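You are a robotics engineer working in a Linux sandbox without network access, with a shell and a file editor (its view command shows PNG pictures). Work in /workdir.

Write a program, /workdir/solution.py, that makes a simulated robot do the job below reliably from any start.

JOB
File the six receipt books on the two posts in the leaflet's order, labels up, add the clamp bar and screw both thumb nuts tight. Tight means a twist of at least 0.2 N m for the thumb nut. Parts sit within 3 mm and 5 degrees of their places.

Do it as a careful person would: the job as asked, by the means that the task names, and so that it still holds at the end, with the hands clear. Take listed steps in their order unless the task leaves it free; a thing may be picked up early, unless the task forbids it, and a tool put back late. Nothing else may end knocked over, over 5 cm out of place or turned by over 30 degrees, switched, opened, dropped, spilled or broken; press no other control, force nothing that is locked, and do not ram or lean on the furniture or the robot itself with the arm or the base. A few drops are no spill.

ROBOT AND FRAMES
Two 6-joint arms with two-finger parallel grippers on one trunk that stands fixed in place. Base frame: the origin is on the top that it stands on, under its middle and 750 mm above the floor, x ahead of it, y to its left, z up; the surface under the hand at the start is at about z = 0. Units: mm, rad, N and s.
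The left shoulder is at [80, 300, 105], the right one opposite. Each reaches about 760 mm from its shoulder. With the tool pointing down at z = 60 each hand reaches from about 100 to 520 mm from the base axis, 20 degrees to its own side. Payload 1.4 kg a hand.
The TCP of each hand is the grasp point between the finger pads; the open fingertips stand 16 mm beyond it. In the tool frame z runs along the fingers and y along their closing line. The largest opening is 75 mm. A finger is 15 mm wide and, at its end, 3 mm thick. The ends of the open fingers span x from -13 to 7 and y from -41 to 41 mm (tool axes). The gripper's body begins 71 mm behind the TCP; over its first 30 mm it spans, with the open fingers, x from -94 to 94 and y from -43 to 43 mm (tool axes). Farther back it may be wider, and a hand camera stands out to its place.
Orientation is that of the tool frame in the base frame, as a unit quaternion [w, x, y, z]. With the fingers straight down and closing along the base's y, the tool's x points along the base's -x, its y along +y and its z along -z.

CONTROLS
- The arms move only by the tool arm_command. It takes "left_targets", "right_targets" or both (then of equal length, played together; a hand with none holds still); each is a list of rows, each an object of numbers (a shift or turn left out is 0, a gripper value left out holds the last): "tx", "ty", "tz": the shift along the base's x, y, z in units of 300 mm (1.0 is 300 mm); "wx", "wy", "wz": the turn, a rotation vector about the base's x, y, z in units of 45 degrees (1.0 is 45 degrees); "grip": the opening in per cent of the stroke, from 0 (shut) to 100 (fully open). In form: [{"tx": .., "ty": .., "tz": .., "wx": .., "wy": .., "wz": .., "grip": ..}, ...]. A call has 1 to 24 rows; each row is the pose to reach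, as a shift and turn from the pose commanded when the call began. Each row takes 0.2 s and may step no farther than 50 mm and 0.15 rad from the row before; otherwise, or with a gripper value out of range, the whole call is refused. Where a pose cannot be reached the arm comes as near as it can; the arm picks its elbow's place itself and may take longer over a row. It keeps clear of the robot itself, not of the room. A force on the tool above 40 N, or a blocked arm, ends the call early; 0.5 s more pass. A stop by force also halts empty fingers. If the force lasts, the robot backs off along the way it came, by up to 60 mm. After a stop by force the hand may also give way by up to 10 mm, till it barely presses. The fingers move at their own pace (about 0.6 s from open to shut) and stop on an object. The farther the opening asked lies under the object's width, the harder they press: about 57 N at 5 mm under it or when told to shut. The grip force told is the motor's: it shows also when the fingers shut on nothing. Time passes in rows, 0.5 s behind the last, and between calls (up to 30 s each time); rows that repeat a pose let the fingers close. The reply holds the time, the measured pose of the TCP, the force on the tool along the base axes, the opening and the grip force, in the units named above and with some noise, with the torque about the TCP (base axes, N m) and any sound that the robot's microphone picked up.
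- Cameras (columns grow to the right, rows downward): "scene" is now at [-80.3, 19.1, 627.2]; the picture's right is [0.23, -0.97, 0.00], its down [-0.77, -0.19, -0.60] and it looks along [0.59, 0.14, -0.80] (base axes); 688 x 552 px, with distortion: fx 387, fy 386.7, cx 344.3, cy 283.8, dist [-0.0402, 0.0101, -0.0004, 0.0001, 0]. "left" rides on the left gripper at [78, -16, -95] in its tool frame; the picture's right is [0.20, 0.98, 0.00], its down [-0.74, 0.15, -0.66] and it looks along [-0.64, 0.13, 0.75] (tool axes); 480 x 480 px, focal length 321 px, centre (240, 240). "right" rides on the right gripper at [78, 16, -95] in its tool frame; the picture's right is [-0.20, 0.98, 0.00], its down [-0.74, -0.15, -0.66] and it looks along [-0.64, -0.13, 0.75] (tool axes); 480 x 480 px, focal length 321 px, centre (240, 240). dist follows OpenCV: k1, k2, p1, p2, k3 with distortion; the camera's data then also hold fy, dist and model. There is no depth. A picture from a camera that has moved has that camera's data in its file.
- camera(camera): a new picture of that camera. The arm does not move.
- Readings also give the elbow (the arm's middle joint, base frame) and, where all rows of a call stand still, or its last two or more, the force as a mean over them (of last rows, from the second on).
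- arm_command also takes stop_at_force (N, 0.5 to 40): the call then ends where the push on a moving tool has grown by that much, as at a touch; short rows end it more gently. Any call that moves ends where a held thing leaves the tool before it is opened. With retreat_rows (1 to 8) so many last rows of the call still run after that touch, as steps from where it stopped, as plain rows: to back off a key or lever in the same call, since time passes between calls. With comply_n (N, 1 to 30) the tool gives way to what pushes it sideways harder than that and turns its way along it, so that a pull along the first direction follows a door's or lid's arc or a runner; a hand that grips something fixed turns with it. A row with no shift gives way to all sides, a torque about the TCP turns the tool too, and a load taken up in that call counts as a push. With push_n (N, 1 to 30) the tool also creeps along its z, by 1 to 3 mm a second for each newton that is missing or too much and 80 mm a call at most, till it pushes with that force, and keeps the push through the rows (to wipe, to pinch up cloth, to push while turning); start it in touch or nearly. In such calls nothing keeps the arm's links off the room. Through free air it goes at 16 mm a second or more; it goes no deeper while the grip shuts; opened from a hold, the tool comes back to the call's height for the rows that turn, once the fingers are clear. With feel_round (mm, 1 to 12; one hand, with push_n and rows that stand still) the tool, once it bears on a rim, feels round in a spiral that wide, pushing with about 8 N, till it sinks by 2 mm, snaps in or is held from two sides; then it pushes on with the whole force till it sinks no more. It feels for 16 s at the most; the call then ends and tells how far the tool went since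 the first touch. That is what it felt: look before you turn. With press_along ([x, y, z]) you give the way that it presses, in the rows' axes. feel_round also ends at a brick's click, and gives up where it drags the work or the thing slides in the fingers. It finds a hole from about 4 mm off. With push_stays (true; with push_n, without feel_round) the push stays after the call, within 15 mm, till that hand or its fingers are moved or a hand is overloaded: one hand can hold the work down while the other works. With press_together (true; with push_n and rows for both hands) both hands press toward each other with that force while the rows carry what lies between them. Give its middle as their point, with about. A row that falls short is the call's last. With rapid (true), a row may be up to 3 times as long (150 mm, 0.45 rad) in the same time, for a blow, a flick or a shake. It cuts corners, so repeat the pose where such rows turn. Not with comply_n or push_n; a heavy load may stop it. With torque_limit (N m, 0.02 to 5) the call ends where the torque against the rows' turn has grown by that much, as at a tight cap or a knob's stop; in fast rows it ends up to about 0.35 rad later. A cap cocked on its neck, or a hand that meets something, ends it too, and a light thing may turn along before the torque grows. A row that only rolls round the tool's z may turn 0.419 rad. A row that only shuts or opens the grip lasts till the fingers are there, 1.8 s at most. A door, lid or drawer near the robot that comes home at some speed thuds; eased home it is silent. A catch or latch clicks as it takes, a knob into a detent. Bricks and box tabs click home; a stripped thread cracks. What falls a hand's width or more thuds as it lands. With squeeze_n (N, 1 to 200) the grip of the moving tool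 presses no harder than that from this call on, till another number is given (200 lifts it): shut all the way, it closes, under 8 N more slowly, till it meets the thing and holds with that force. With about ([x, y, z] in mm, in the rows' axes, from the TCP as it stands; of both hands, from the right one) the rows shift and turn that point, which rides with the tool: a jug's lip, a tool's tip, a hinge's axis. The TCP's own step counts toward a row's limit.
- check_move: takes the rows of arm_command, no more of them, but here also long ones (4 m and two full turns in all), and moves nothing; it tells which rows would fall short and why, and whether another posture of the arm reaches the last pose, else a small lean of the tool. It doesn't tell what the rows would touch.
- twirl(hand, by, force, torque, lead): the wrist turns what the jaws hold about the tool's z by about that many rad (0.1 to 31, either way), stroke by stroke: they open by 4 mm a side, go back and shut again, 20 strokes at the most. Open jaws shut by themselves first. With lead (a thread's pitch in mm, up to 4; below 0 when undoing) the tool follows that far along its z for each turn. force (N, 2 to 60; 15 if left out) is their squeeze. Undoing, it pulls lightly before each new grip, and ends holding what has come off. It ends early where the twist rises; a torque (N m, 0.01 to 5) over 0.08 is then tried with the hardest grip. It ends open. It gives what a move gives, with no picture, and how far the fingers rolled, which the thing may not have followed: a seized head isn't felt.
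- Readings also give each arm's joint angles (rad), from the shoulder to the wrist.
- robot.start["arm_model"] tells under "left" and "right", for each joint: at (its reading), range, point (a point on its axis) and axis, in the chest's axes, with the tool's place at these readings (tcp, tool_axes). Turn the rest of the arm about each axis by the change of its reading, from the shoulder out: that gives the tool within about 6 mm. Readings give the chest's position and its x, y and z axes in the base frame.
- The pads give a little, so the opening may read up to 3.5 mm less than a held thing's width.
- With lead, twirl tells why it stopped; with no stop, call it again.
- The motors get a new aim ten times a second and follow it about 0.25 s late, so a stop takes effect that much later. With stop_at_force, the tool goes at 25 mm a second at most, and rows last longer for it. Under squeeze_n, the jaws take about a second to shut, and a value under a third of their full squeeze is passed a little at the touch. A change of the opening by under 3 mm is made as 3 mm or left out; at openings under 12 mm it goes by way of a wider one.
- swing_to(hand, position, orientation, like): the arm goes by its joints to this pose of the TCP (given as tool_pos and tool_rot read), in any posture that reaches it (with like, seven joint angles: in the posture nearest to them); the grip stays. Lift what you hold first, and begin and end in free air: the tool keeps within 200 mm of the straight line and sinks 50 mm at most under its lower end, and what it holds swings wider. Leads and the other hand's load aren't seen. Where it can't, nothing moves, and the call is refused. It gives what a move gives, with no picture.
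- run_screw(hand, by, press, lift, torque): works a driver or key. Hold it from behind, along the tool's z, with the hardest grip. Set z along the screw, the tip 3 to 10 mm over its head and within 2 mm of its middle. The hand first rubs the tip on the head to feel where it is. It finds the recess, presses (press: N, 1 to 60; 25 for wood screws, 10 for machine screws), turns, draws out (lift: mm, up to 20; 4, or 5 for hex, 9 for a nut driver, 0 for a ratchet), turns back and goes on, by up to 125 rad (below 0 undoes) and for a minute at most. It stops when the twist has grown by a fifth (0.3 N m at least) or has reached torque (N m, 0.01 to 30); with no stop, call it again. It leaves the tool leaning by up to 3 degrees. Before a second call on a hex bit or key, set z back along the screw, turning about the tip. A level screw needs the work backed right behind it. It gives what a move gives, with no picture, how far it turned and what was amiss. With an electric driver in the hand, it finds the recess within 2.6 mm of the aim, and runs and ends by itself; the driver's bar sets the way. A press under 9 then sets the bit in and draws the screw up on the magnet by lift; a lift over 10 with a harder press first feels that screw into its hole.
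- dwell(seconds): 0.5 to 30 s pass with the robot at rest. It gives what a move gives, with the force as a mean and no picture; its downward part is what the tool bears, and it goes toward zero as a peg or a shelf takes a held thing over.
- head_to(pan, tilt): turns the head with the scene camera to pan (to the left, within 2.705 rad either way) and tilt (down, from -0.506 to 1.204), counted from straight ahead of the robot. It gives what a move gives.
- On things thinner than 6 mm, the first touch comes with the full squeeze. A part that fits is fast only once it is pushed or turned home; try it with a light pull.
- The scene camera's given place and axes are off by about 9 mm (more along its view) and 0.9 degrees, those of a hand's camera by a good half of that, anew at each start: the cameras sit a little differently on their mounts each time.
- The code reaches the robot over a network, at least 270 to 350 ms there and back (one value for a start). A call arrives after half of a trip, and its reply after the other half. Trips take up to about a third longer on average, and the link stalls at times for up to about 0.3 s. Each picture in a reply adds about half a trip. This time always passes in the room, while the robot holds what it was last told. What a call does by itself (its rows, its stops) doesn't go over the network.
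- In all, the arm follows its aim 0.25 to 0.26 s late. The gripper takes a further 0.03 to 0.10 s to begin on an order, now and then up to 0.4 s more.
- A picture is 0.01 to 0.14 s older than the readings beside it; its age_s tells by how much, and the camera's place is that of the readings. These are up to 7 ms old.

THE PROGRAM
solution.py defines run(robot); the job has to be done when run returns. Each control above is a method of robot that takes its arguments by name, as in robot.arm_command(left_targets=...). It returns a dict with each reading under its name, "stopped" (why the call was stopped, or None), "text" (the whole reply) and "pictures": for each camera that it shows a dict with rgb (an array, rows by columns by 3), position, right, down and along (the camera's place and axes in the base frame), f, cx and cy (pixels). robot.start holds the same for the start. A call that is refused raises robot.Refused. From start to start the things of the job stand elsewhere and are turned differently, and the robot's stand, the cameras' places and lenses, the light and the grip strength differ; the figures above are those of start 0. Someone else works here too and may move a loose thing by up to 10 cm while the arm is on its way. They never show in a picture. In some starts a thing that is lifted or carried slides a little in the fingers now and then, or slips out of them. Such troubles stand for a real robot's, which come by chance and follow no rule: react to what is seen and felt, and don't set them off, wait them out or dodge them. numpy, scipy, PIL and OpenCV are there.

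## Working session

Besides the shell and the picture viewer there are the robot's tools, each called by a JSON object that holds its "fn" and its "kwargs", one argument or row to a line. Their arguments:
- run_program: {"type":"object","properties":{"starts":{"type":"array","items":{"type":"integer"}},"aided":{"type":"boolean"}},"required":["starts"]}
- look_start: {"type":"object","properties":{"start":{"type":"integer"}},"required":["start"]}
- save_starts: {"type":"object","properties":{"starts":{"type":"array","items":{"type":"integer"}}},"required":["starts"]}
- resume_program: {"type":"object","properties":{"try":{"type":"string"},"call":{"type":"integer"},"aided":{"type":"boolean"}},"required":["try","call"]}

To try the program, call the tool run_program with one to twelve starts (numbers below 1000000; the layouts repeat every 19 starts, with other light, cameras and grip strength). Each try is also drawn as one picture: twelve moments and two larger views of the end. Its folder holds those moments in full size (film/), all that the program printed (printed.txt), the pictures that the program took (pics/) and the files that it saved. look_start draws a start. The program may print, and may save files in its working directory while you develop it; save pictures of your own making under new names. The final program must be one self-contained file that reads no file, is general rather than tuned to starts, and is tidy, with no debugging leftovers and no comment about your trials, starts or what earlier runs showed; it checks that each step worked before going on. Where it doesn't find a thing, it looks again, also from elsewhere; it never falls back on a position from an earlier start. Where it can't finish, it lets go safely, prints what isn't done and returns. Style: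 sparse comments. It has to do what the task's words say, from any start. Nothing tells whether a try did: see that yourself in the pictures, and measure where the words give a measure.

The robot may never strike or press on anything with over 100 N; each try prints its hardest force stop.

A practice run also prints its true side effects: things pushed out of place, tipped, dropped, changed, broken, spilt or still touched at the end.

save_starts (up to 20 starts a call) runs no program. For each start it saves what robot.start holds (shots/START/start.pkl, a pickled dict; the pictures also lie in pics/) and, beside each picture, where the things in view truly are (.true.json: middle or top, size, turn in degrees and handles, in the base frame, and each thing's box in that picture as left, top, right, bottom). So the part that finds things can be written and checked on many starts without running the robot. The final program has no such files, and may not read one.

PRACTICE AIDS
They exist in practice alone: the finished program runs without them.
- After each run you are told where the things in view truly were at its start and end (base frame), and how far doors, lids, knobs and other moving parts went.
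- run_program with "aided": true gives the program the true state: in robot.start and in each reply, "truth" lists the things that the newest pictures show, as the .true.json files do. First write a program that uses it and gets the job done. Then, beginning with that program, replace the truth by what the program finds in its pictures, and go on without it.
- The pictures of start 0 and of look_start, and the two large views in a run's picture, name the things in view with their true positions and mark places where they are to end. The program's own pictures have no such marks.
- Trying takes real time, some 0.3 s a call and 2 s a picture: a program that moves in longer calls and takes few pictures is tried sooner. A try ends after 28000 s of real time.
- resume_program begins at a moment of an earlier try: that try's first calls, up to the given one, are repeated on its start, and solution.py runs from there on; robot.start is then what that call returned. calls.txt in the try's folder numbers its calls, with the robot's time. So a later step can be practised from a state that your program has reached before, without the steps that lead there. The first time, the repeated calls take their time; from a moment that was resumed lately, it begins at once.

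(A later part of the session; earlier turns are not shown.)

```bash
cd /workdir; cat src/10_geom.py src/20_arm.py src/30_vision.py
```

```text
"""Files six receipt books on a two-post base, adds the clamp bar and tightens both thumb nuts."""
import itertools
from collections import Counter, namedtuple
from contextlib import suppress

import cv2
import numpy as np
from numpy.linalg import norm
from scipy.optimize import least_squares
from scipy.spatial.transform import Rotation

rad = np.radians
X, Y, Z = np.eye(3)


def rot(v):
    return cv2.Rodrigues(np.array(v, float))[0]


def rotvec(R):
    return Rotation.from_matrix(R).as_rotvec()


def pose(p=(0, 0, 0), R=None):
    T = np.eye(4)
    T[:3, 3] = p
    if R is not None:
        T[:3, :3] = R
    return T


def turn(v):
    return pose(R=rot(v))


def inv(T):
    return pose(-T[:3, :3].T @ T[:3, 3], T[:3, :3].T)


def apply(T, P):
    return np.asarray(P, float) @ T[:3, :3].T + T[:3, 3]


def unit(v):
    return v / (norm(v, axis=-1, keepdims=True) + 1e-12)


def ortho(R):
    U, _, V = np.linalg.svd(R)
    return U @ V


def wrap(a):
    return (a + np.pi) % (2 * np.pi) - np.pi


def yaw_of(T):
    return np.arctan2(T[1, 0], T[0, 0])


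def tilt_of(T):
    return np.arccos(np.clip(T[2, 2], -1, 1))


def flat(x, y, z, yaw):
    return pose([x, y, z], rot(Z * yaw))


def grounded(T):
    return flat(*T[:2, 3], 0, yaw_of(T))


def gap(A, B):
    """Shift and turn, in the outer frame's axes, that take A to B."""
    return np.r_[B[:3, 3] - A[:3, 3], rotvec(B[:3, :3] @ A[:3, :3].T)]


def moved(T, x):
    return pose(T[:3, 3] + x[:3], rot(x[3:6]) @ T[:3, :3])


def raised(T, dz):
    return pose(Z * dz) @ T


CORNERS = np.array(list(itertools.product((0, 1), repeat=3)))


def corners(lo, hi):
    return np.where(CORNERS, hi, lo).astype(float)


DOWN = pose(R=np.diag([-1.0, 1.0, -1.0]))


def downward(p, yaw, pitch=0.0):
    """Tool pose with the camera looking toward yaw; a positive pitch leans the fingers that way."""
    return pose(p) @ turn(Z * yaw) @ turn(-Y * pitch) @ DOWN


class Failed(Exception):
    """A step did not work and may be tried anew."""


JOINTS = [0, 1, 3, 4, 5, 6]
OPEN = 75.0
CAMERA_AT = {'left': [77.7, -16.2, -94.7], 'right': [77.7, 16.2, -94.7]}


class Arm:
    """One arm. Poses are true ones: the readings corrected by the calibration."""

    def __init__(self, robot, side):
        self.robot, self.side = robot, side
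        start = robot.start
        model, chest = start['arm_model'][side], np.array(start['chest position'])
        self.home = np.array(model['at'])[JOINTS]
        self.limits = np.array(model['range'])[JOINTS]
        self.points = np.array(model['point'])[JOINTS] + chest
        self.axes = unit(np.array(model['axis'])[JOINTS])
        self.tool = pose(np.array(model['tcp']) + chest, ortho(np.array(model['tool_axes']).T))
        self.foot = self.points[0, :2]
        self.offsets, self.shift = np.zeros(6), np.zeros(3)
        self.cast = np.ones(3)
        self.held, self.taken_at = {}, None
        self.note(start)
        camera = camera_pose(start['pictures'][side])
        self.given_mount = pose(CAMERA_AT[side], self.read[:3, :3].T @ camera[:3, :3])
        self.mount = self.given_mount.copy()
        self.camera_shifts = [camera[:3, 3] - (self.read @ self.given_mount)[:3, 3]]

    def chain(self, q):
        """Tool pose at these joint angles, and its Jacobian."""
        T, axes, points = np.eye(4), [], []
        for axis, point, angle in zip(self.axes, self.points, q - self.home):
            axes.append(T[:3, :3] @ axis)
            points.append(apply(T, point))
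            R = rot(axis * angle)
            T = T @ pose(point - R @ point, R)
        T, axes = T @ self.tool, np.array(axes)
        return T, np.vstack([np.cross(axes, T[:3, 3] - points).T, axes.T])

    def angles(self, T, q):
        scale = np.array([1, 1, 1, 200, 200, 200])
        for _ in range(16):
            now, J = self.chain(q)
            error, J = gap(now, T) * scale, J * scale[:, None]
            if norm(error) < 0.03:
                return q
            step = np.linalg.solve(J.T @ J + 10 * np.eye(6), J.T @ error)
            q = q + step * min(1, 0.6 / abs(step).max())
        return None

    def solve(self, T, margin=0.03):
        """Joint angles that reach a true pose, or None."""
        T = pose(-self.shift) @ T
        x, y = apply(T, [-44, 0, -165])[:2] - self.foot
        azimuth = np.arctan2(y, x)
        if np.hypot(x, y) > 530:
            return None
        across = rot(Z * azimuth) @ Y
        roll = np.arctan2(T[:3, 0] @ across, T[:3, 1] @ across)
        q = self.home.copy()
        q[0], q[5] = azimuth * np.sign(self.axes[0, 2]), -roll * np.sign(self.axes[5, 2])
        q = self.angles(T, q)
        if q is None:
            return None
        q = q - self.offsets
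        return q if self.room(q) > margin else None

    def room(self, q):
        """How far the joints are from their ends and the elbow from straight."""
        return min((q - self.limits[:, 0]).min(), (self.limits[:, 1] - q).min(), (q[2] - 0.35) / 2)

    def reach(self, T, most=50):
        """Joint angles for a pose, with the fingers leaning outward as far as that needs."""
        out = unit(np.r_[T[:2, 3] - self.foot, 0])
        for lean in range(0, most + 1, 3):
            q = self.solve(moved(T, np.r_[0, 0, 0, np.cross(out, Z) * rad(lean)]))
            if q is not None:
                return q
        return None

    def cramped(self, q):
        """Whether the hand is so near an arm's foot or the head's mast that it may meet them."""
        P = apply(self.pose_at(q), [[0, 0, 0], [-44, 0, -100]])[:, :2]
        return any(norm(P - self.foot * [1, side] * abs(side), axis=1).min() < 170 for side in (-1, 0, 1))

    def pose_at(self, q):
        return pose(self.shift) @ self.chain(q + self.offsets)[0]

    def note(self, reply):
        def get(name):
            return np.array(reply[f'{self.side}_{name}'], float)

        self.read = pose(get('tool_pos'), Rotation.from_quat(np.roll(get('tool_rot'), -1)).as_matrix())
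        rough = get('joint angles')[JOINTS]
        fine = self.angles(self.read, rough)
        self.q = rough if fine is None else fine
        self.opening, self.squeeze = float(get('opening')), float(get('grasp_force'))
        return reply

    @property
    def pose(self):
        return self.pose_at(self.q)

    @property
    def empty(self):
        return self.squeeze < 5 or self.opening < 1.5

    def targets(self, steps, grip=None):
        rows = [dict(zip(('tx', 'ty', 'tz', 'wx', 'wy', 'wz'), np.r_[step[:3] / 300, step[3:] / rad(45)].tolist()))
                for step in steps]
        if grip is not None:
            for row, opening in zip(rows, np.broadcast_to(grip, len(rows))):
                row['grip'] = float(np.clip(opening / OPEN * 100, 0, 100))
        return {f'{self.side}_targets': rows}

    def rows(self, steps, grip=None, **options):
        """Runs shifts and turns counted from the present command; returns why it was stopped, if it was."""
        try:
            reply = self.note(self.robot.arm_command(**self.targets(steps, grip), **options))
        except self.robot.Refused as refusal:
            return str(refusal)
        return reply['stopped'] or ('out of reach' if 'out of reach' in reply['text'] else None)

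    def allows(self, path):
        """Whether the robot finds that the arm keeps clear of its body along these joint angles."""
        steps, count = [np.zeros(6)], 24 // len(path)
        for a, b in zip([self.q] + path, path):
            for i in range(count):
                step = gap(self.read, self.chain(a + (b - a) * (i + 1) / count)[0])
                if norm(step[3:] - steps[-1][3:]) > np.pi:
                    step[3:] -= 2 * np.pi * unit(step[3:])
                steps.append(step)
        return 'fall short' not in self.robot.check_move(**self.targets(steps[1:]))['text']

    def follow(self, path, speed=35, grip=None, **options):
        """Moves through joint angles at speed mm a row; returns why it was stopped, if it was."""
        poses, last = [], self.q
        for q in path:
            rates = np.array([self.chain(last + (q - last) * s)[1] @ (q - last) for s in (0, 0.5, 1)])
            count = int(max(norm(rates[:, :3], axis=1).max() / speed, norm(rates[:, 3:], axis=1).max() / 0.12)) + 1
            poses += [self.chain(last + (q - last) * (i + 1) / count)[0] for i in range(count)]
            last = q
        for i in range(0, len(poses), 24):
            stopped = self.rows([gap(self.read, T) for T in poses[i:i + 24]], grip, **options)
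            if stopped:
                return stopped
        return None

    def glide(self, T, speed=15, **options):
        """Moves in a straight line."""
        start = self.pose
        step = gap(start, T)
        count = int(norm(step[:3]) / 20) + 1
        path = [self.reach(moved(start, step * (i + 1) / count)) for i in range(count)]
        if any(q is None for q in path):
            raise Failed('out of reach')
        stopped = self.follow(path, speed, **options)
        if stopped:
            raise Failed(stopped)

    def step_to(self, T):
        """The row that leads to a true pose near by."""
        q = self.reach(T)
        if q is None:
            raise Failed('out of reach')
        return gap(self.read, self.chain(q)[0])

    def settle(self, T, tolerance=0.6, passes=3):
        """Works off what friction leaves of a move, ending each pass in a fading shake that frees the joints."""
        for i in range(passes):
            error = gap(self.pose, T)
            if i and norm(error[:2]) < tolerance and abs(error[2]) < 2 * tolerance and norm(error[3:]) < rad(tolerance):
                break
            step, lead = self.step_to(T), int(max(norm(error[:3]) / 10, norm(error[3:]) / 0.08)) + 1
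            if lead > 12:
                self.glide(T)
                continue
            rows = [step * (k + 1) / lead for k in range(lead)]
            stopped = self.rows(rows + [step + circling(k / 4, 2.5 * (1 - k / 10)) for k in range(11)])
            if stopped:
                raise Failed(stopped)

    def grip(self, opening, **options):
        self.rows([np.zeros(6)], opening, **options)

    def look(self):
        picture = self.robot.camera(camera=self.side)['pictures'][self.side]
        camera = camera_pose(picture)
        self.camera_shifts.append(camera[:3, 3] - (self.read @ self.given_mount)[:3, 3])
        read = pose(-np.median(self.camera_shifts, 0)) @ camera @ inv(self.given_mount)
        q = self.angles(read, self.q)
        if q is not None:
            self.read, self.q = read, q
        return picture


def circling(turns, radius):
    return np.r_[radius * np.cos(2 * np.pi * turns), radius * np.sin(2 * np.pi * turns), 0, 0, 0, 0]


def camera_pose(picture):
    return pose(picture['position'], ortho(np.array([picture[k] for k in ('right', 'down', 'along')]).T))


DESK_COLOUR, BOARD_COLOUR = np.array([[160.0, 163.0, 140.0], [165.0, 130.0, 88.0]])
FINGER_TIP = np.array([5.0, 1.5, 16.0])
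FINGER_SECTIONS = [(16, -6, 7, 2.5), (-14, -23, 7, 9), (-62, -75, 8, 30)]


def ramp(x, at, width):
    return np.clip((x - at) / width + 0.5, 0, 1)


def sample(image, uv):
    uv = np.asarray(uv, np.float32)
    return cv2.remap(image, uv, None, cv2.INTER_LINEAR, borderMode=cv2.BORDER_REPLICATE)


def off_colour(pixels, colour=DESK_COLOUR):
    return norm((pixels + 1) / (pixels + 1).sum(-1, keepdims=True) - colour / colour.sum(), axis=-1)


class View:
    """A picture with the pose of its camera."""

    def __init__(self, picture, T):
        self.T = T
        self.focal = np.array([picture['f'], picture.get('fy', picture['f'])])
        self.centre = np.array([picture['cx'], picture['cy']]) - 0.5
        self.dist = np.array(picture.get('dist', np.zeros(5)), float)
        self.raw = cv2.GaussianBlur(picture['rgb'].astype(np.float32), (0, 0), 0.6)
        self.size = np.array(self.raw.shape[1::-1])
        self.blocked = np.zeros(self.raw.shape[:2], np.uint8)
        self.solids = {}

    def desk_pixels(self):
        """A sample of the pixels that lie over the work area."""
        v, u = np.mgrid[0:self.size[1]:3, 0:self.size[0]:3].reshape(2, -1)
        keep = (self.blocked[v, u] == 0) & in_work_area(self.ground(np.c_[u, v], 0))
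        return self.raw[v[keep], u[keep]]

    def balance(self, cast):
        """Takes out the camera's colour cast and sets the brightness by the desk top."""
        pixels = self.desk_pixels() * cast
        desk = pixels[(off_colour(pixels) < 0.022) & (pixels.mean(1) > 60)]
        level = DESK_COLOUR.mean() / np.median(desk.mean(1)) if len(desk) > 400 else 1.1
        self.image = self.raw * np.float32(cast * level)
        self.hue, self.saturation, self.value = cv2.split(cv2.cvtColor(self.image / 255, cv2.COLOR_RGB2HSV))
        self.maps = {}
        return self

    @property
    def eye(self):
        return self.T[:3, 3]

    def project(self, P):
        C = (P - self.eye) @ self.T[:3, :3]
        xy = np.clip(C[..., :2] / np.maximum(C[..., 2:], 1), -20, 20)
        if self.dist.any():
            r2 = np.minimum((xy ** 2).sum(-1, keepdims=True), 3)
            xy = xy * (1 + self.dist[0] * r2 + self.dist[1] * r2 ** 2)
        return xy * self.focal + self.centre

    def ground(self, uv, z):
        """Where the pixels' rays meet the height z."""
        xy = (uv - self.centre) / self.focal
        r2 = (xy ** 2).sum(-1, keepdims=True)
        xy = xy / (1 + self.dist[0] * r2 + self.dist[1] * r2 ** 2)
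        ray = np.concatenate([xy, np.ones_like(r2)], -1) @ self.T[:3, :3].T
        return self.eye + ray * (z - self.eye[2]) / np.minimum(ray[..., 2:], -1e-3)

    def visible(self, uv):
        within = ((uv > 3) & (uv < self.size - 4)).all(-1)
        u, v = np.moveaxis(np.clip(np.rint(uv), 0, self.size - 1).astype(int), -1, 0)
        return within & (self.blocked[v, u] == 0)

    def cover(self, P, grow=3):
        hull = cv2.convexHull(np.rint(self.project(P)).astype(np.int32))
        cv2.fillConvexPoly(self.blocked, hull, 1)
        cv2.polylines(self.blocked, [hull], True, 1, 2 * grow + 1)

    def cover_hand(self, tool, opening, grow=3):
        for side in (-1, 1):
            rings = [corners([x0, opening / 2, z], [x1, opening / 2 + thick, z]) * [1, side, 1]
                     for z, x0, x1, thick in FINGER_SECTIONS]
            for pair in zip(rings, rings[1:]):
                self.cover(apply(tool, np.vstack(pair)), grow)
        self.cover(apply(tool, corners([-90, -62, -90], [14, 62, -60])), grow)

    def tinted(self, hue, width, saturation):
        key = (hue, width, saturation)
        if key not in self.maps:
            off = abs((self.hue - hue + 180) % 360 - 180)
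            self.maps[key] = np.float32(ramp(-off, -width, 4) * ramp(self.saturation, saturation, 0.1)
                                        * ramp(self.value, 0.09, 0.06))
        return self.maps[key]

    def gradients(self, blur):
        if blur not in self.maps:
            soft = cv2.GaussianBlur(self.image, (0, 0), blur)
            self.maps[blur] = [cv2.Sobel(soft, -1, dx, 1 - dx, scale=blur / 8) for dx in (1, 0)]
        return self.maps[blur]

    def dark(self):
        if 'dark' not in self.maps:
            warm = self.image[..., 0] - self.image[..., 2]
            self.maps['dark'] = np.float32(ramp(-self.value, -0.34, 0.14) * ramp(-abs(warm + 4), -22, 12))
        return self.maps['dark']


def in_work_area(P):
    x, y = P[..., 0], abs(P[..., 1])
    return (x > 70) & (np.hypot(x - 60, y - 300) < 580) & (y < 600) & (np.hypot(x - 60, y - 300) > 65)


def colour_cast(views):
    """The channel gains that give the desk top its own colour."""
    pixels = np.vstack([view.desk_pixels() for view in views])
    pixels, cast = pixels[(pixels.mean(1) > 80) & (pixels.mean(1) < 200)], np.ones(3)
    for spread in (0.1, 0.06, 0.04, 0.025, 0.02):
        desk = pixels[off_colour(pixels * cast) < spread]
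        if len(desk) > 100:
            cast = np.median(DESK_COLOUR / (desk + 1) * desk.mean(1, keepdims=True), 0) / DESK_COLOUR.mean()
    return cast


# An outline is an array of samples: point, tangent, inward direction, and what is known of the edge there:
# 1 that the part's colour ends, 2 that it ends or gets lighter, -1 that it gets darker outward, 0 nothing.

def line(a, b, inward, spacing=3.0, bounds=True):
    a, b = np.array(a, float), np.array(b, float)
    length = norm(b - a)
    steps = np.linspace(1.5, length - 1.5, max(2, int(length / spacing)))
    rest = np.r_[(b - a) / length, inward, bounds]
    return np.c_[a + np.outer(steps, rest[:3]), np.tile(rest, (len(steps), 1))]


def ring(centre, radius, outward, count=12, bounds=True):
    a = np.arange(count) * 2 * np.pi / count
    N = np.c_[np.cos(a), np.sin(a), 0 * a]
    return np.c_[centre + radius * N, np.cross(Z, N), N * (1 if outward else -1), np.full(count, bounds)]


def rod_side(a, b, radius, eye, toward, spacing=3.0, bounds=True):
    """The outline of a round rod on the side given by toward."""
    a, b = np.array(a, float), np.array(b, float)
    sight = (eye - a) - unit(b - a) * ((eye - a) @ unit(b - a))
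    side = unit(np.cross(b - a, sight))
    side *= 1 if side @ toward >= 0 else -1
    lean = min(radius / norm(sight), 0.9)
    out = side * np.sqrt(1 - lean ** 2) + unit(sight) * lean
    return line(a + radius * out, b + radius * out, -out, spacing, bounds)


def box_outline(lo, hi, bevel, eye, spacing=3.0, bounds=True, slant=0.0):
    """The outline of the faces that look toward the eye by more than slant, a cosine."""
    lo, hi = np.array(lo, float) + bevel, np.array(hi, float) - bevel
    edges = []
    for i in range(3):
        j, k = (i + 1) % 3, (i + 2) % 3
        for sj, sk in itertools.product((-1, 1), repeat=2):
            a, b, toward = lo.copy(), hi.copy(), np.zeros(3)
            a[j] = b[j] = hi[j] if sj > 0 else lo[j]
            a[k] = b[k] = hi[k] if sk > 0 else lo[k]
            toward[j], toward[k] = sj, sk
            faces = toward * (eye - a) > bevel + slant * norm(eye - (lo + hi) / 2)
            if faces[j] != faces[k] and hi[i] - lo[i] > 4:
                edges.append(rod_side(a, b, bevel, eye, toward, spacing, bounds))
    return np.vstack(edges + [np.zeros((0, 10))])


def behind(P, eye, lo, hi):
    """Which points a box hides from the eye."""
    d = P - eye + 1e-9
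    t0, t1 = (np.array(lo) - eye) / d, (np.array(hi) - eye) / d
    enter, leave = np.minimum(t0, t1).max(1), np.maximum(t0, t1).min(1)
    return (enter < leave) & (enter < 1) & (leave > 0)


def outline_in(view, part, T):
    E = part.outline(apply(inv(T), view.eye))
    for other, S in view.solids.items():
        if other is not part:
            for lo, hi in other.boxes:
                E = E[~behind(apply(inv(S) @ T, E[:, :3]), apply(inv(S), view.eye), lo - 1, hi + 1)]
    return E


def shown(view, part, T):
    """The points of the part's outline that the view shows, in the part's frame."""
    P = outline_in(view, part, T)[:, :3]
    return P[view.visible(view.project(apply(T, P)))]


def across(view, T, E):
    """The samples' pixels and unit normals that point into the part."""
    uv = view.project(apply(T, E[:, :3]))
    t = unit(view.project(apply(T, E[:, :3] + 0.3 * E[:, 3:6])) - uv)
    n = np.c_[-t[:, 1], t[:, 0]]
    inward = view.project(apply(T, E[:, :3] + 0.3 * E[:, 6:9])) - uv
    return uv, t, n * np.where((inward * n).sum(1) < 0, -1, 1)[:, None]


def search(view, part, poses, span, step, keep=3):
    """The best of these poses, each shifted over the desk, by how well the part's colour fills its outline."""
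    colour = part.colour(view)
    grid = np.arange(-span, span + 0.1, step)
    shifts = np.array([[x, y, 0] for x in grid for y in grid])
    scale = view.focal[0] / norm(poses[0][:3, 3] - view.eye)
    soft = cv2.GaussianBlur(colour, (0, 0), max(0.5, 0.35 * step * scale))
    found = []
    for T in poses:
        E = outline_in(view, part, T)
        E = E[E[:, 9] > 0]
        E = E[::max(1, len(E) // 60)]
        if len(E) < 8:
            continue
        n = across(view, T, E)[2] * max(1.2, min(0.7 * step, 3) * scale)
        uv = view.project(apply(T, E[:, :3]) + shifts[:, None])
        score = np.where(view.visible(uv), sample(soft, uv + n) - sample(soft, uv - n), 0.08).mean(1)
        found.append((score.max(), pose(shifts[score.argmax()]) @ T))
    return sorted(found, key=lambda f: -f[0])[:keep]


def edge_search(view, part, poses, span, rise, step, keep=4):
    """The best few of these poses, each shifted about, by how well edges run along the part's outline."""
    grid = np.arange(-span, span + 0.1, step)
    shifts = np.array(list(itertools.product(grid, grid, np.arange(-rise, rise + 0.1, 2 * step))))
    found = []
    for T in poses:
        E = outline_in(view, part, T)
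        uv, _, n = across(view, T, E)
        near = (abs(uv - view.centre) < view.centre + 30).all(1)
        if near.sum() < 8:
            continue
        uv = view.project(apply(T, E[near, :3]) + shifts[:, None])
        slope = sum(sample(g, uv) * n[near, i, None] for i, g in enumerate(view.gradients(max(1.0, 1.2 * step))))
        score = np.where(view.visible(uv), np.tanh(norm(slope, axis=2) / 12), 0.25).mean(1)
        for _ in range(keep):
            best = shifts[score.argmax()]
            found.append((score.max(), pose(best) @ T))
            score[norm((shifts - best) * [1, 1, 0.3], axis=1) < 2.2 * step] = 0
    return [T for _, T in sorted(found, key=lambda f: -f[0])[:keep]] or poses[:1]


def swivelled(T, *angles):
    return [moved(T, np.r_[0, 0, 0, 0, 0, rad(angle)]) for angle in angles]


def trace(view, part, P):
    """The ways that the part may lie near P, by its edges alone."""
    rough = [T for poses in part.LYING for T in edge_search(view, part, pose(P * [1, 1, 0]) @ poses, 30, 0, 2.5, 2)]
    return [edge_search(view, part, swivelled(T, -3, -1.5, 0, 1.5, 3), 4, 4, 1.0, 1)[0] for T in rough]


def find_edges(view, part, T, reach):
    """For each sample of the outline, the likeliest edge within reach pixels and its weight."""
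    E = outline_in(view, part, T)
    uv, t, n = across(view, T, E)
    seen = view.visible(uv)
    E, uv, t, n = E[seen], uv[seen], t[seen], n[seen]
    if not len(E):
        return E, uv, n, np.zeros(0)
    s = np.arange(-reach - 2, reach + 2.1, 0.5)
    grid = uv[:, None] + s[:, None] * n[:, None]
    profile = sum(sample(view.image, grid + a * t[:, None]) for a in (-1, 0, 1)) / 3
    slope = norm(profile[:, 2:] - profile[:, :-2], axis=2)
    colour = sample(part.colour(view), grid)
    darkens = (profile[:, 6:-2] - profile[:, 2:-6]).sum(2) > 0
    kind = E[:, 9:]
    ends = colour[:, 8:] * (1 - 0.9 * colour[:, :-8] * (darkens | (kind == 1)))
    ends = np.where(kind > 0, ends, darkens | (kind == 0))
    score = slope[:, 3:-3] * ends
    best = (score * np.exp(-0.5 * (s[4:-4] / (reach + 0.5)) ** 2)).argmax(1)
    rows = np.arange(len(E))
    peak = slope[rows[:, None], best[:, None] + np.arange(7)]
    peak = np.maximum(peak - 0.55 * peak.max(1, keepdims=True), 0) + 1e-9
    edge = uv + n * (s[4:-4][best] + 0.5 * (peak @ np.arange(-3, 4)) / peak.sum(1))[:, None]
    return E, edge, n, np.clip((score[rows, best] - 4) / 10, 0, 1) * view.visible(edge)


class Fit:
    """A part's pose fitted to the edges in some views.

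    prior is a pose, sigma its spread: shifts (mm) and turns (degrees) in the base's axes."""

    PIXEL_NOISE = 0.6

    def __init__(self, views, part, T, reaches=(8, 5, 3, 2, 2), prior=None, sigma=(30, 30, 10, 10, 10, 20)):
        prior = T if prior is None else prior
        stiffness = np.diag(1 / np.r_[sigma[:3], rad(sigma[3:])] ** 2)
        for reach in reaches:
            found = [(view,) + find_edges(view, part, T, reach) for view in views]
            strength = np.concatenate([f[4] for f in found])
            for i in range(4):
                r, J = map(np.concatenate, zip(*[self.misfit(T, *f[:4]) for f in found]))
                w = strength / (1 + (r / max(0.7, reach / (1 + i))) ** 2) ** 2
                noise = max(self.PIXEL_NOISE, reach / 3) ** 2
                self.information = J.T @ (J * w[:, None]) / noise
                pull = J.T @ (w * r) / noise + stiffness @ gap(prior, T)
                T = moved(T, -np.linalg.solve(self.information + stiffness, pull))
        self.T, self.count, self.oddness = T, len(r), gap(prior, T) @ stiffness @ gap(prior, T)
        self.score = strength @ (abs(r) < 1.1) / max(self.count, 12)

    def covariance(self, shift, degrees):
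        """The pose's spread, with that of the camera's own place added."""
        own = 6 * np.linalg.inv(self.information + np.diag([1e-3] * 3 + [1] * 3))
        return own + np.diag(np.repeat([shift, rad(degrees)], 3) ** 2)

    @staticmethod
    def misfit(T, view, E, edge, n):
        P = apply(T, E[:, :3])
        uv = view.project(P)
        grad = np.stack([((view.project(P + 0.05 * axis) - uv) * n).sum(1) for axis in (X, Y, Z)], 1) / 0.05
        return ((uv - edge) * n).sum(1), np.c_[grad, np.cross(P - T[:3, 3], grad)]


def best_fit(view, part, starts, prior, sigma):
    fits = [Fit([view], part, T, (5, 3, 2, 2), prior, sigma) for T in starts]
    return max(fits, key=lambda fit: fit.score - 0.01 * fit.oddness)


def fit_together(views, part, T):
    """Score and pose of a part by several views, whose cameras may each be a little off."""
    fits = [Fit([view], part, T, (5, 3, 2, 2), sigma=(5, 5, 4, 8, 8, 8)) for view in views]
    weights = [np.linalg.inv(fit.covariance(2.0, 0.7)) for fit in fits]
    T = moved(T, np.linalg.solve(sum(weights), sum(W @ gap(T, fit.T) for W, fit in zip(weights, fits))))
    fits = [Fit([view], part, T, (5, 3, 2), sigma=(3, 3, 3, 1, 1, 1)) for view in views]
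    score = np.mean([0.3 + (fit.score - 0.3) * min(1, 1.3 * fit.count / len(outline_in(view, part, T)))
                     for view, fit in zip(views, fits)])
    return score - 0.04 * max(0, -3 - part.bottom(T)), T


def patches(view, part, floor):
    """Where the colour patches that may be the part lie, if it rests at about that height."""
    mask = np.uint8((part.colour(view) > 0.5) & (view.blocked == 0))
    mask = cv2.morphologyEx(mask, cv2.MORPH_OPEN, np.ones((3, 3), np.uint8))
    _, labels, stats, middles = cv2.connectedComponentsWithStats(mask)
    found = []
    for label in np.nonzero(stats[1:, 4] >= 16)[0] + 1:
        P = view.ground(middles[label], floor + 15)
        size = stats[label, 4] * (norm(P - view.eye) / view.focal[0]) ** 2 / part.AREA
        if in_work_area(P) and 0.15 < size < 6:
            found.append((abs(np.log(size)), P))
            if size > 1.6:
                pixels = np.argwhere(labels == label)[:, ::-1]
                along = (pixels - middles[label]) @ np.linalg.svd(pixels - middles[label], False)[2][0]
                found += [(1, view.ground(pixels[half].mean(0), floor + 15)) for half in (along < 0, along > 0)]
    return [P - Z * 15 for _, P in sorted(found, key=lambda f: f[0])]


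def match(view, part, P):
    """Fits of the ways the part may lie near P, best first."""
    found = [guess for poses in part.LYING
             for guess in search(view, part, pose(P) @ poses, part.SPAN, part.STEP, max(2, 4 // len(part.LYING)))]
    scale = view.focal[0] / norm(P - view.eye)
    reaches = (8, 5, 3, 2, 2) if scale * part.STEP > 2.5 else (4, 3, 2, 2)
    fits = [Fit([view], part, T, reaches, sigma=(30, 30, 4, 3, 3, 20)) for filled, T in found if filled > 0.2]
    return sorted(fits, key=lambda fit: -fit.score)
```

```bash
cd /workdir; cat src/40_parts.py src/50_calib.py
```

```text
# Sizes in mm. Each part's frame has its origin in its underside, x along its length and z up.
POST_X, POST_Y, POST_RADIUS, POST_TOP = 40.0, 14.0, 2.2, 103.0
BOARD, PLATE, BOOK, BAR = 8.0, 16.0, 12.0, 4.0
STACK = PLATE + 6 * BOOK
STEEPEST = rad([50, 38, 0])
NUT_OPENING, NUT_TRAVEL, THREAD_PITCH, HARDEST = 36.0, 4.3, 0.8, 200.0


def resting(rolls, yaws, middle):
    """Poses about the origin, a list for each of the rolls: (angle about the part's x, height of its middle)."""
    return [[flat(0, 0, z, rad(yaw)) @ turn(X * rad(roll)) @ pose(-Z * middle) for yaw in yaws] for roll, z in rolls]


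def fingertips_at(P, yaw, pitch):
    return downward(P, yaw, pitch) @ pose(-Z * FINGER_TIP[2])


class Grasp:
    """A tool pose in the part's frame.

    fits tells whether the part can be filed from it, squared how the closing fingers turn the part."""

    def __init__(self, tool, width, cost, fits=True, squared=np.eye(4)):
        self.tool, self.held = squared @ tool, inv(tool)
        self.width, self.cost, self.fits = width, cost, fits
        self.key = tuple(self.tool.round(2).ravel())

    def rolled(self, angle):
        """The grasp with one finger set lower than the other."""
        tips = self.tool @ pose(Z * (FINGER_TIP[2] - 0.42 * self.width * abs(angle))) @ turn(X * angle)
        return Grasp(inv(self.held), self.width, self.cost + 20 * abs(angle), False,
                     tips @ pose(-Z * FINGER_TIP[2]) @ self.held)


class Part:
    POLISH, LEVEL, LOOK, SQUEEZE = (30, 30, 6, 6, 6, 10), 4, (240, 0), 40.0
    SLACK, VAGUE, ROLLS = (8, 8, 8, 6, 6, 6), 0.0, (7, 14)

    @property
    def kind(self):
        return self.name

    @property
    def middle(self):
        return self.boxes[0].mean(0)

    def corners(self):
        return np.vstack([corners(*box) for box in self.boxes])

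    def cloud(self):
        """Points about 10 mm apart that fill the part."""
        grids = [np.meshgrid(*[np.linspace(a, b, int((b - a) / 12) + 2) for a, b in box.T]) for box in self.boxes]
        return np.vstack([np.reshape(grid, (3, -1)).T for grid in grids])

    def grasp_frame(self, T):
        return levelled(T, self.middle) if tilt_of(T) < rad(self.LEVEL) else T

    def grasps_askew(self, T):
        """Less firm grasps that reach farther."""
        return [grasp.rolled(rad(side * roll)) for grasp in self.grasps(T) for side in (-1, 1) for roll in self.ROLLS]

    def bottom(self, T):
        return apply(T, self.corners())[:, 2].min()

    def settled(self, T):
        """The upright pose that the part is meant to fall into when it is set down at T."""
        upright = levelled(T, self.middle)
        return raised(upright, self.bottom(T) - upright[2, 3])


class Book(Part):
    AREA, STEP, SPAN, SURE, UPRIGHT = 4000, 3.0, 24, 0.55, rad(25)
    HOLES, PLAY = [[-POST_X, POST_Y, 0], [POST_X, POST_Y, 0]], 1.8
    LYING = resting([(0, BOARD)], range(0, 360, 10), 0)

    def __init__(self, index, month, tint):
        self.name, self.tint, self.tab = f'{month} book', tint, -60.0 + 24 * index
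        self.seats = [pose([0, 0, PLATE + BOOK * index])]
        self.boxes = np.array([[[-75, -24, 0], [75, 24, BOOK]], [[self.tab - 11, -29, 8], [self.tab + 11, -24, BOOK]]])
        x, y0, y1, z = 55.5, -19.1, 5.1, BOOK
        front = line([-75, -24, z], [75, -24, z], Y)
        self.face = np.vstack([
            line([-x, y0, z], [x, y0, z], -Y), line([-x, y1, z], [x, y1, z], Y),
            line([-x, y0, z], [-x, y1, z], -X, 2), line([x, y0, z], [x, y1, z], X, 2),
            ring([-POST_X, POST_Y, z], 3.2, True), ring([POST_X, POST_Y, z], 3.2, True),
            line([-75, -24, z], [-75, 24, z], X), line([75, -24, z], [75, 24, z], -X),
            front[abs(front[:, 0] - self.tab) > 18]])

    def colour(self, view):
        return view.tinted(*self.tint)

    def outline(self, eye):
        if eye[1] < 24:
            return np.vstack([self.face, line([-75, 24, BOOK], [75, 24, BOOK], -Y)])
        ends = [line([x, 24, 0], [x, 24, BOOK], -np.sign(x) * X) for x in (-75, 75) if unit(eye - Y * 24)[1] > 0.3]
        return np.vstack([self.face, line([-75, 24, 0], [75, 24, 0], -Y), *ends])

    def grasps(self, T, skew=0.0):
        width = (48 + 13 * np.sin(abs(skew))) / np.cos(skew)
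        return [Grasp(fingertips_at([x, 0, 3 + abs(pitch) / 15], yaw + skew, rad(pitch)), width,
                      abs(x) / 15 + abs(pitch) / 8 + 4 * abs(skew), abs(x) < 45)
                for x in (0, -16, 16, -28, 28, -40, 40, -55, 55) if abs(x + 24 * np.tan(skew) - self.tab) > 27
                for yaw in (0, np.pi) for pitch in (0, 10, -10, 20, -20, 30)]

    def grasps_askew(self, T):
        grasps = [grasp for skew in rad([0, -14, 14, -26, 26]) for grasp in self.grasps(T, skew)]
        return grasps + [grasp.rolled(rad(roll)) for grasp in grasps for roll in (-6, 6)]


class Posts:
    """What shows of the posts, in the base's frame."""

    def __init__(self, base):
        self.base, self.colour = base, base.colour

    def outline(self, eye):
        edges = []
        for x in (-POST_X, POST_X):
            foot, top = np.array([[x, POST_Y, PLATE + 4], [x, POST_Y, POST_TOP - POST_RADIUS]])
            side = unit(np.cross(Z, eye - top))
            up = unit(np.cross(eye - top, side))
            edges += [rod_side(foot, top, POST_RADIUS, eye, s * side, 2, False) for s in (-1, 1)]
            for a in rad([-50, -25, 0, 25, 50]):
                out = up * np.cos(a) + side * np.sin(a)
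                edges.append([np.r_[top + POST_RADIUS * out, np.cross(out, unit(eye - top)), -out, 0]])
        return self.base.uncovered(np.vstack(edges), eye)


class Base(Part):
    """The base with all that has been filed on it."""

    name = 'base'
    STEP, SPAN, SURE, LOOK = 3.0, 57, 0.55, (280, 0)
    LYING = resting([(0, 0)], range(0, 360, 10), 0)
    seats = [np.eye(4)]

    def __init__(self):
        self.filed, self.posts = [], Posts(self)
        self.frame = np.array([[[-94.8, -44.7, 2], [94.8, 44.7, PLATE]]] + [
            [[x - 2.5, POST_Y - 2.5, PLATE], [x + 2.5, POST_Y + 2.5, POST_TOP]] for x in (-POST_X, POST_X)])

    @property
    def boxes(self):
        return np.vstack([self.frame] + [part.boxes + part.seats[0][:3, 3] for part in self.filed])

    @property
    def books(self):
        return self.filed[:len(BOOKS)]

    @property
    def top(self):
        """The height of what a part would come to lie on."""
        return PLATE + BOOK * len(self.books)

    @property
    def AREA(self):
        return Book.AREA if self.filed else 14000

    def colour(self, view):
        return self.books[-1].colour(view) if self.filed else view.dark()

    def uncovered(self, E, eye, first=0, margin=1.5):
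        """The samples that the filed parts, from the first on, leave in sight."""
        for part in self.filed[first:]:
            for lo, hi in part.boxes + part.seats[0][:3, 3]:
                E = E[~behind(E[:, :3], eye, lo - margin, hi + margin)]
        return E

    def outline(self, eye):
        edges = [self.uncovered(box_outline(*self.frame[0], 2, eye, 4, not self.filed), eye), self.posts.outline(eye)]
        for i, part in enumerate(self.filed[:len(BOOKS) + 1]):
            at = part.seats[0][:3, 3]
            E = part.outline(eye - at) + np.r_[at, np.zeros(7)]
            E[:, 9] *= part is self.books[-1]
            edges.append(self.uncovered(E, eye, i + 1, 1))
        return np.vstack(edges)


class Bar(Part):
    name = 'clamp bar'
    AREA, STEP, SPAN, SURE, UPRIGHT = 600, 1.5, 12, 0.5, rad(25)
    HOLES, PLAY = [[-POST_X, 0, 0], [POST_X, 0, 0]], 1.4
    POLISH, LOOK = (30, 30, 2, 4, 4, 10), (180, 0)
    SLACK, VAGUE = (0.13, 0.13, 0.13, 0.17, 0.17, 0.17), 0.15
    LYING = resting([(0, 10), (0, 17), (180, 10)], range(0, 180, 6), 10) + resting([(99, 8)], range(0, 360, 6), 10)
    boxes = np.array([[[-17.3, -5.8, BAR], [17.3, 5.8, 20]], [[-60, -9, 0], [60, 9, BAR]]])
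    seats = [flat(0, POST_Y, STACK, yaw) for yaw in (0, np.pi)]

    def colour(self, view):
        return view.dark()

    def outline(self, eye):
        """Faces seen at a slant mirror the desk and hardly show."""
        handle, plate = self.boxes
        if abs(unit(eye)[2]) > 0.3:
            (x, y, _), z = plate[1], BAR * (eye[2] > 0)
            steel = [ring([end, 0, z], 2.95, True, 12, False) for end in (-POST_X, POST_X)]
            for s in (-1, 1):
                steel += [line([-x, s * y, z], [x, s * y, z], -s * Y, 4, False),
                          line([s * x, -y, z], [s * x, y, z], -s * X, 3, False)]
        else:
            steel = [box_outline(*plate, 0.2, eye, 4, False, 0.4)]
        steel, black = np.vstack(steel), box_outline(*handle, 0.1, eye, 2, 2, 0.4)
        return np.vstack([steel[~behind(steel[:, :3], eye, *handle)],
                          black[~behind(black[:, :3], eye, plate[0], plate[1] - Z)]])

    def grasp_frame(self, T):
        """A bar that leans a little is squared up by the closing fingers."""
        roll = np.arctan2(T[2, 1], T[2, 2])
        if abs(roll) > rad(45):
            return T
        return T @ pose(self.middle) @ turn(-X * roll) @ pose(Z * 7 * abs(roll) - self.middle)

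    def grasps(self, T):
        if tilt_of(T) < rad(45):
            return [Grasp(fingertips_at([0, 0, 8.5 + abs(pitch) / 12], yaw, rad(pitch)), 12, abs(pitch) / 8)
                    for yaw in (0, np.pi) for pitch in (0, 10, -10, 20, -20, 30)]
        if tilt_of(T) > rad(145):
            return [Grasp(turn(X * np.pi) @ fingertips_at([0, 0, -9], yaw, rad(pitch)), 18, abs(pitch) / 8, False)
                    for yaw in (0, np.pi) for pitch in (0, 15, -15)]
        up = np.sign(T[2, 1])
        plate, low_edge = pose(Z * BAR / 2) @ turn(-X * up * np.pi / 2), pose(-Y * up * 9)
        return [Grasp(plate @ fingertips_at([x, 0, 0], yaw, rad(pitch)), BAR, abs(x) / 15 + abs(pitch) / 8 + lean / 15,
                      False, low_edge @ turn(-X * up * rad(lean)) @ inv(low_edge))
                for x in (-32, 32, -45, 45) for yaw in (0, np.pi) for pitch in (0, 15, -15) for lean in (0, 9, 18, 27)]


class Nut(Part):
    kind = 'thumb nut'
    AREA, STEP, SPAN, SURE, UPRIGHT = 500, 1.5, 12, 0.5, rad(60)
    HOLES, PLAY = [[0, 0, 0]], 1.1
    POLISH, LEVEL, LOOK, SQUEEZE = (30, 30, 2, 2, 2, 2), 5, (160, 20), HARDEST
    LYING = (resting([(0, 7.5), (0, 15.5), (180, 7.5)], [0], 7.5)
             + resting([(20, 9), (48, 11), (90, 12.5), (130, 11)], range(0, 360, 30), 7.5))
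    RADIUS, HEIGHT, COLLAR, NECK = 12.6, 15.0, 4.85, 7.0
    boxes = np.array([[[-11.5, -11.5, COLLAR], [11.5, 11.5, HEIGHT]], [[-5, -5, 0], [5, 5, COLLAR]]])

    def __init__(self, name, x):
        self.name = f'{name} thumb nut'
        self.seats = [pose([x, POST_Y, STACK + BAR])]

    def colour(self, view):
        return view.tinted(44, 20, 0.6)

    def outline(self, eye):
        def drum(low, high, radius):
            edges = []
            for z, facing in ((high, eye[2] > high), (low, eye[2] < low)):
                E = ring([0, 0, z], radius, False, int(2.6 * radius))
                wall = ((E[:, :3] - eye) * E[:, 6:9]).sum(1) > 0
                E[:, 9] = wall != facing
                edges.append(E[wall | facing])
            if norm(eye[:2]) > 2 * radius:
                edges += [rod_side(Z * low, Z * high, radius, eye, s * np.cross(Z, eye), 2) for s in (-1, 1)]
            return np.vstack(edges)

        def hidden(E, z, radius):
            share = (z - E[:, 2:3]) / (eye[2] - E[:, 2:3] + 1e-9)
            return (share[:, 0] > 0) & (norm((E[:, :3] + (eye - E[:, :3]) * share)[:, :2], axis=1) < radius + 0.4)

        head, collar = drum(self.COLLAR, self.HEIGHT, self.RADIUS), drum(0, self.COLLAR, self.NECK)
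        collar[:, 9] = 0
        if eye[2] < self.COLLAR:
            head = head[~hidden(head, 0, self.NECK)]
        else:
            collar = collar[~hidden(collar, self.COLLAR, self.RADIUS) & (collar[:, 2] < self.COLLAR)]
        hole = ring([0, 0, self.HEIGHT if eye[2] > 0 else 0], 2.5, True, 20, -1)
        return np.vstack([head, collar, hole[:20 * (abs(unit(eye - Z * 7.5)[2]) > 0.2)]])

    def grasp_frame(self, T):
        """A tipped nut's x is turned toward where it leans."""
        if tilt_of(T) < rad(self.LEVEL):
            return levelled(T, self.middle)
        return T @ turn(Z * np.arctan2(-T[2, 1], -T[2, 0]))

    def grasp(self, yaw, pitch):
        return Grasp(fingertips_at([0, 0, 6.5 + abs(pitch) / 20], rad(yaw), rad(pitch)), 25, abs(pitch) / 12)

    def grasps(self, T):
        if tilt_of(T) < rad(self.LEVEL):
            return [self.grasp(yaw, pitch) for yaw in range(0, 360, 20) for pitch in (0, 10, 20, 30, 36, -10)]
        T, grasps = self.grasp_frame(T), []
        ways = [np.arctan2(T[1, 2], T[0, 2])] if tilt_of(T) < rad(165) else rad(np.arange(0, 360, 30))
        for way, lean, side in itertools.product(ways, rad(np.arange(-18, 39, 7)), (-1, 1)):
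            tool = fingertips_at(apply(T, self.middle), way + (side > 0) * np.pi, side * lean) @ pose(Z * 5)
            lowest = apply(tool, corners([-6, 0, 16], [7, 0, 16]))[:, 2].min() - max(0, self.bottom(T))
            if tilt_of(T) - lean < rad(150):
                grasps.append(Grasp(inv(T) @ raised(tool, max(0, 3 - lowest)), 25, abs(tilt_of(T) - lean) * 4, False))
        return grasps


def levelled(T, point):
    """The pose stood upright about a point of the part."""
    upright = turn(unit(np.cross(T[:3, 2], Z)) * tilt_of(T)) @ pose(R=T[:3, :3])
    return pose(apply(T, point)) @ upright @ pose(-point)


BOOKS = [Book(i, month, tint) for i, (month, tint) in enumerate([
    ('January', (219, 22, 0.35)), ('February', (47, 10, 0.57)), ('March', (139, 30, 0.3)),
    ('April', (3, 11, 0.45)), ('May', (268, 24, 0.22)), ('June', (24, 9, 0.6))])]


def finger_tips(views, arm):
    """Directions of both finger tips in the hand camera: they stay dark while the background changes."""
    bright = np.sort([view.image.sum(2) for view in views], 0)[-2]
    view, tips = views[0], []
    for P in apply(inv(arm.mount), open_tips()):
        u, v = np.clip(np.rint(P[:2] / P[2] * view.focal + view.centre), 60, 420).astype(int)
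        patch = cv2.resize(bright[v - 60:v + 60, u - 60:u + 60], None, fx=4, fy=4, interpolation=cv2.INTER_LINEAR)
        dark = patch < np.median(patch[:120]) * 0.72
        labels = cv2.connectedComponents(dark.astype(np.uint8))[1]
        rows, columns = np.nonzero(labels == np.bincount(labels[-1][dark[-1]], minlength=2)[1:].argmax() + 1)
        if len(rows) < 2000 or rows.min() < 8:
            return None
        top = rows < rows.min() + 12
        tips.append([u - 60 + (columns[top].mean() - 1.5) / 4, v - 60 + (rows.min() - 2) / 4])
    return (np.array(tips) - view.centre) / view.focal


def open_tips():
    return (FINGER_TIP + Y * OPEN / 2) * [[1, -1, 1], [1, 1, 1]]


def carried(J, lever):
    """Twists (columns) moved to a point that lies lever away."""
    return np.vstack([J[:3] + np.cross(J[3:].T, lever).T, J[3:]])


def calibrate(arms, tips, sightings, places):
    """Fits the arms' joint offsets, their camera mounts, their feet and the parts' places to what was seen.

    A sighting is (arm, joint angles, part, its pose in the camera frame, covariance in the base's axes)."""
    parts = list(dict.fromkeys(s[2] for s in sightings))
    column = {arm: 15 * i for i, arm in enumerate(arms)}
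    column.update({part: 15 * len(arms) + 6 * i for i, part in enumerate(parts)})
    size = 15 * len(arms) + 6 * len(parts)
    spread = np.r_[rad([1.5, 2, 2, 2, 2, 3]), 6, 6, 6, rad([0.6] * 3), 10, 10, 10]

    def add(r, covariance, limit, *blocks):
        J = np.zeros((len(r), size))
        for at, block in blocks:
            J[:, at:at + block.shape[1]] = block
        W = np.linalg.inv(covariance)
        W = W / (1 + r @ W @ r / limit ** 2)
        normal[:] += J.T @ W @ J
        pull[:] += J.T @ W @ r

    for limit in (100, 100, 30, 10, 6, 4, 4, 4, 4, 4):
        normal, pull = np.zeros((size, size)), np.zeros(size)
        for arm in arms:
            at = column[arm]
            add(np.r_[arm.offsets, gap(arm.given_mount, arm.mount), arm.shift], np.diag(spread ** 2), 100,
                (at, np.eye(15)))
            add(gap(arm.tool, arm.pose_at(arm.home))[:3], np.eye(3) * 4 ** 2, 100,
                (at, arm.chain(arm.home + arm.offsets)[1][:3]), (at + 12, np.eye(3)))
            for tip, seen in zip(open_tips(), tips.get(arm, ())):
                P = apply(inv(arm.mount), tip)
                J = np.c_[np.eye(2), -P[:2] / P[2]] / P[2] @ arm.mount[:3, :3].T
                J = J @ carried(np.eye(6), tip - arm.mount[:3, 3])[:3]
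                add(P[:2] / P[2] - seen, np.eye(2) * 0.0015 ** 2, 2 * limit, (at + 6, -J))
        for arm, q, part, seen, covariance in sightings:
            tool, J = arm.pose_at(q), arm.chain(q + arm.offsets)[1]
            camera = tool @ arm.mount
            T = camera @ seen
            mount = carried(np.kron(np.eye(2), tool[:3, :3]), T[:3, 3] - camera[:3, 3])
            add(gap(places[part], T), covariance, limit, (column[part], -np.eye(6)),
                (column[arm], np.c_[carried(J, T[:3, 3] - tool[:3, 3]), mount, np.eye(6)[:, :3]]))
        for part in parts:
            T, on_board = places[part], isinstance(part, Book)
            r = np.r_[T[2, 3] - BOARD * on_board, -T[1, 2], T[0, 2]]
            add(r, np.diag([0.4, rad(0.15), rad(0.15)]) ** 2, limit if on_board else 100, (column[part] + 2, np.eye(3)))
        step = -np.linalg.solve(normal + 1e-6 * np.eye(size), pull)
        for arm in arms:
            x = step[column[arm]:]
            arm.offsets, arm.mount, arm.shift = arm.offsets + x[:6], moved(arm.mount, x[6:12]), arm.shift + x[12:15]
        for part in parts:
            places[part] = moved(places[part], step[column[part]:])
```

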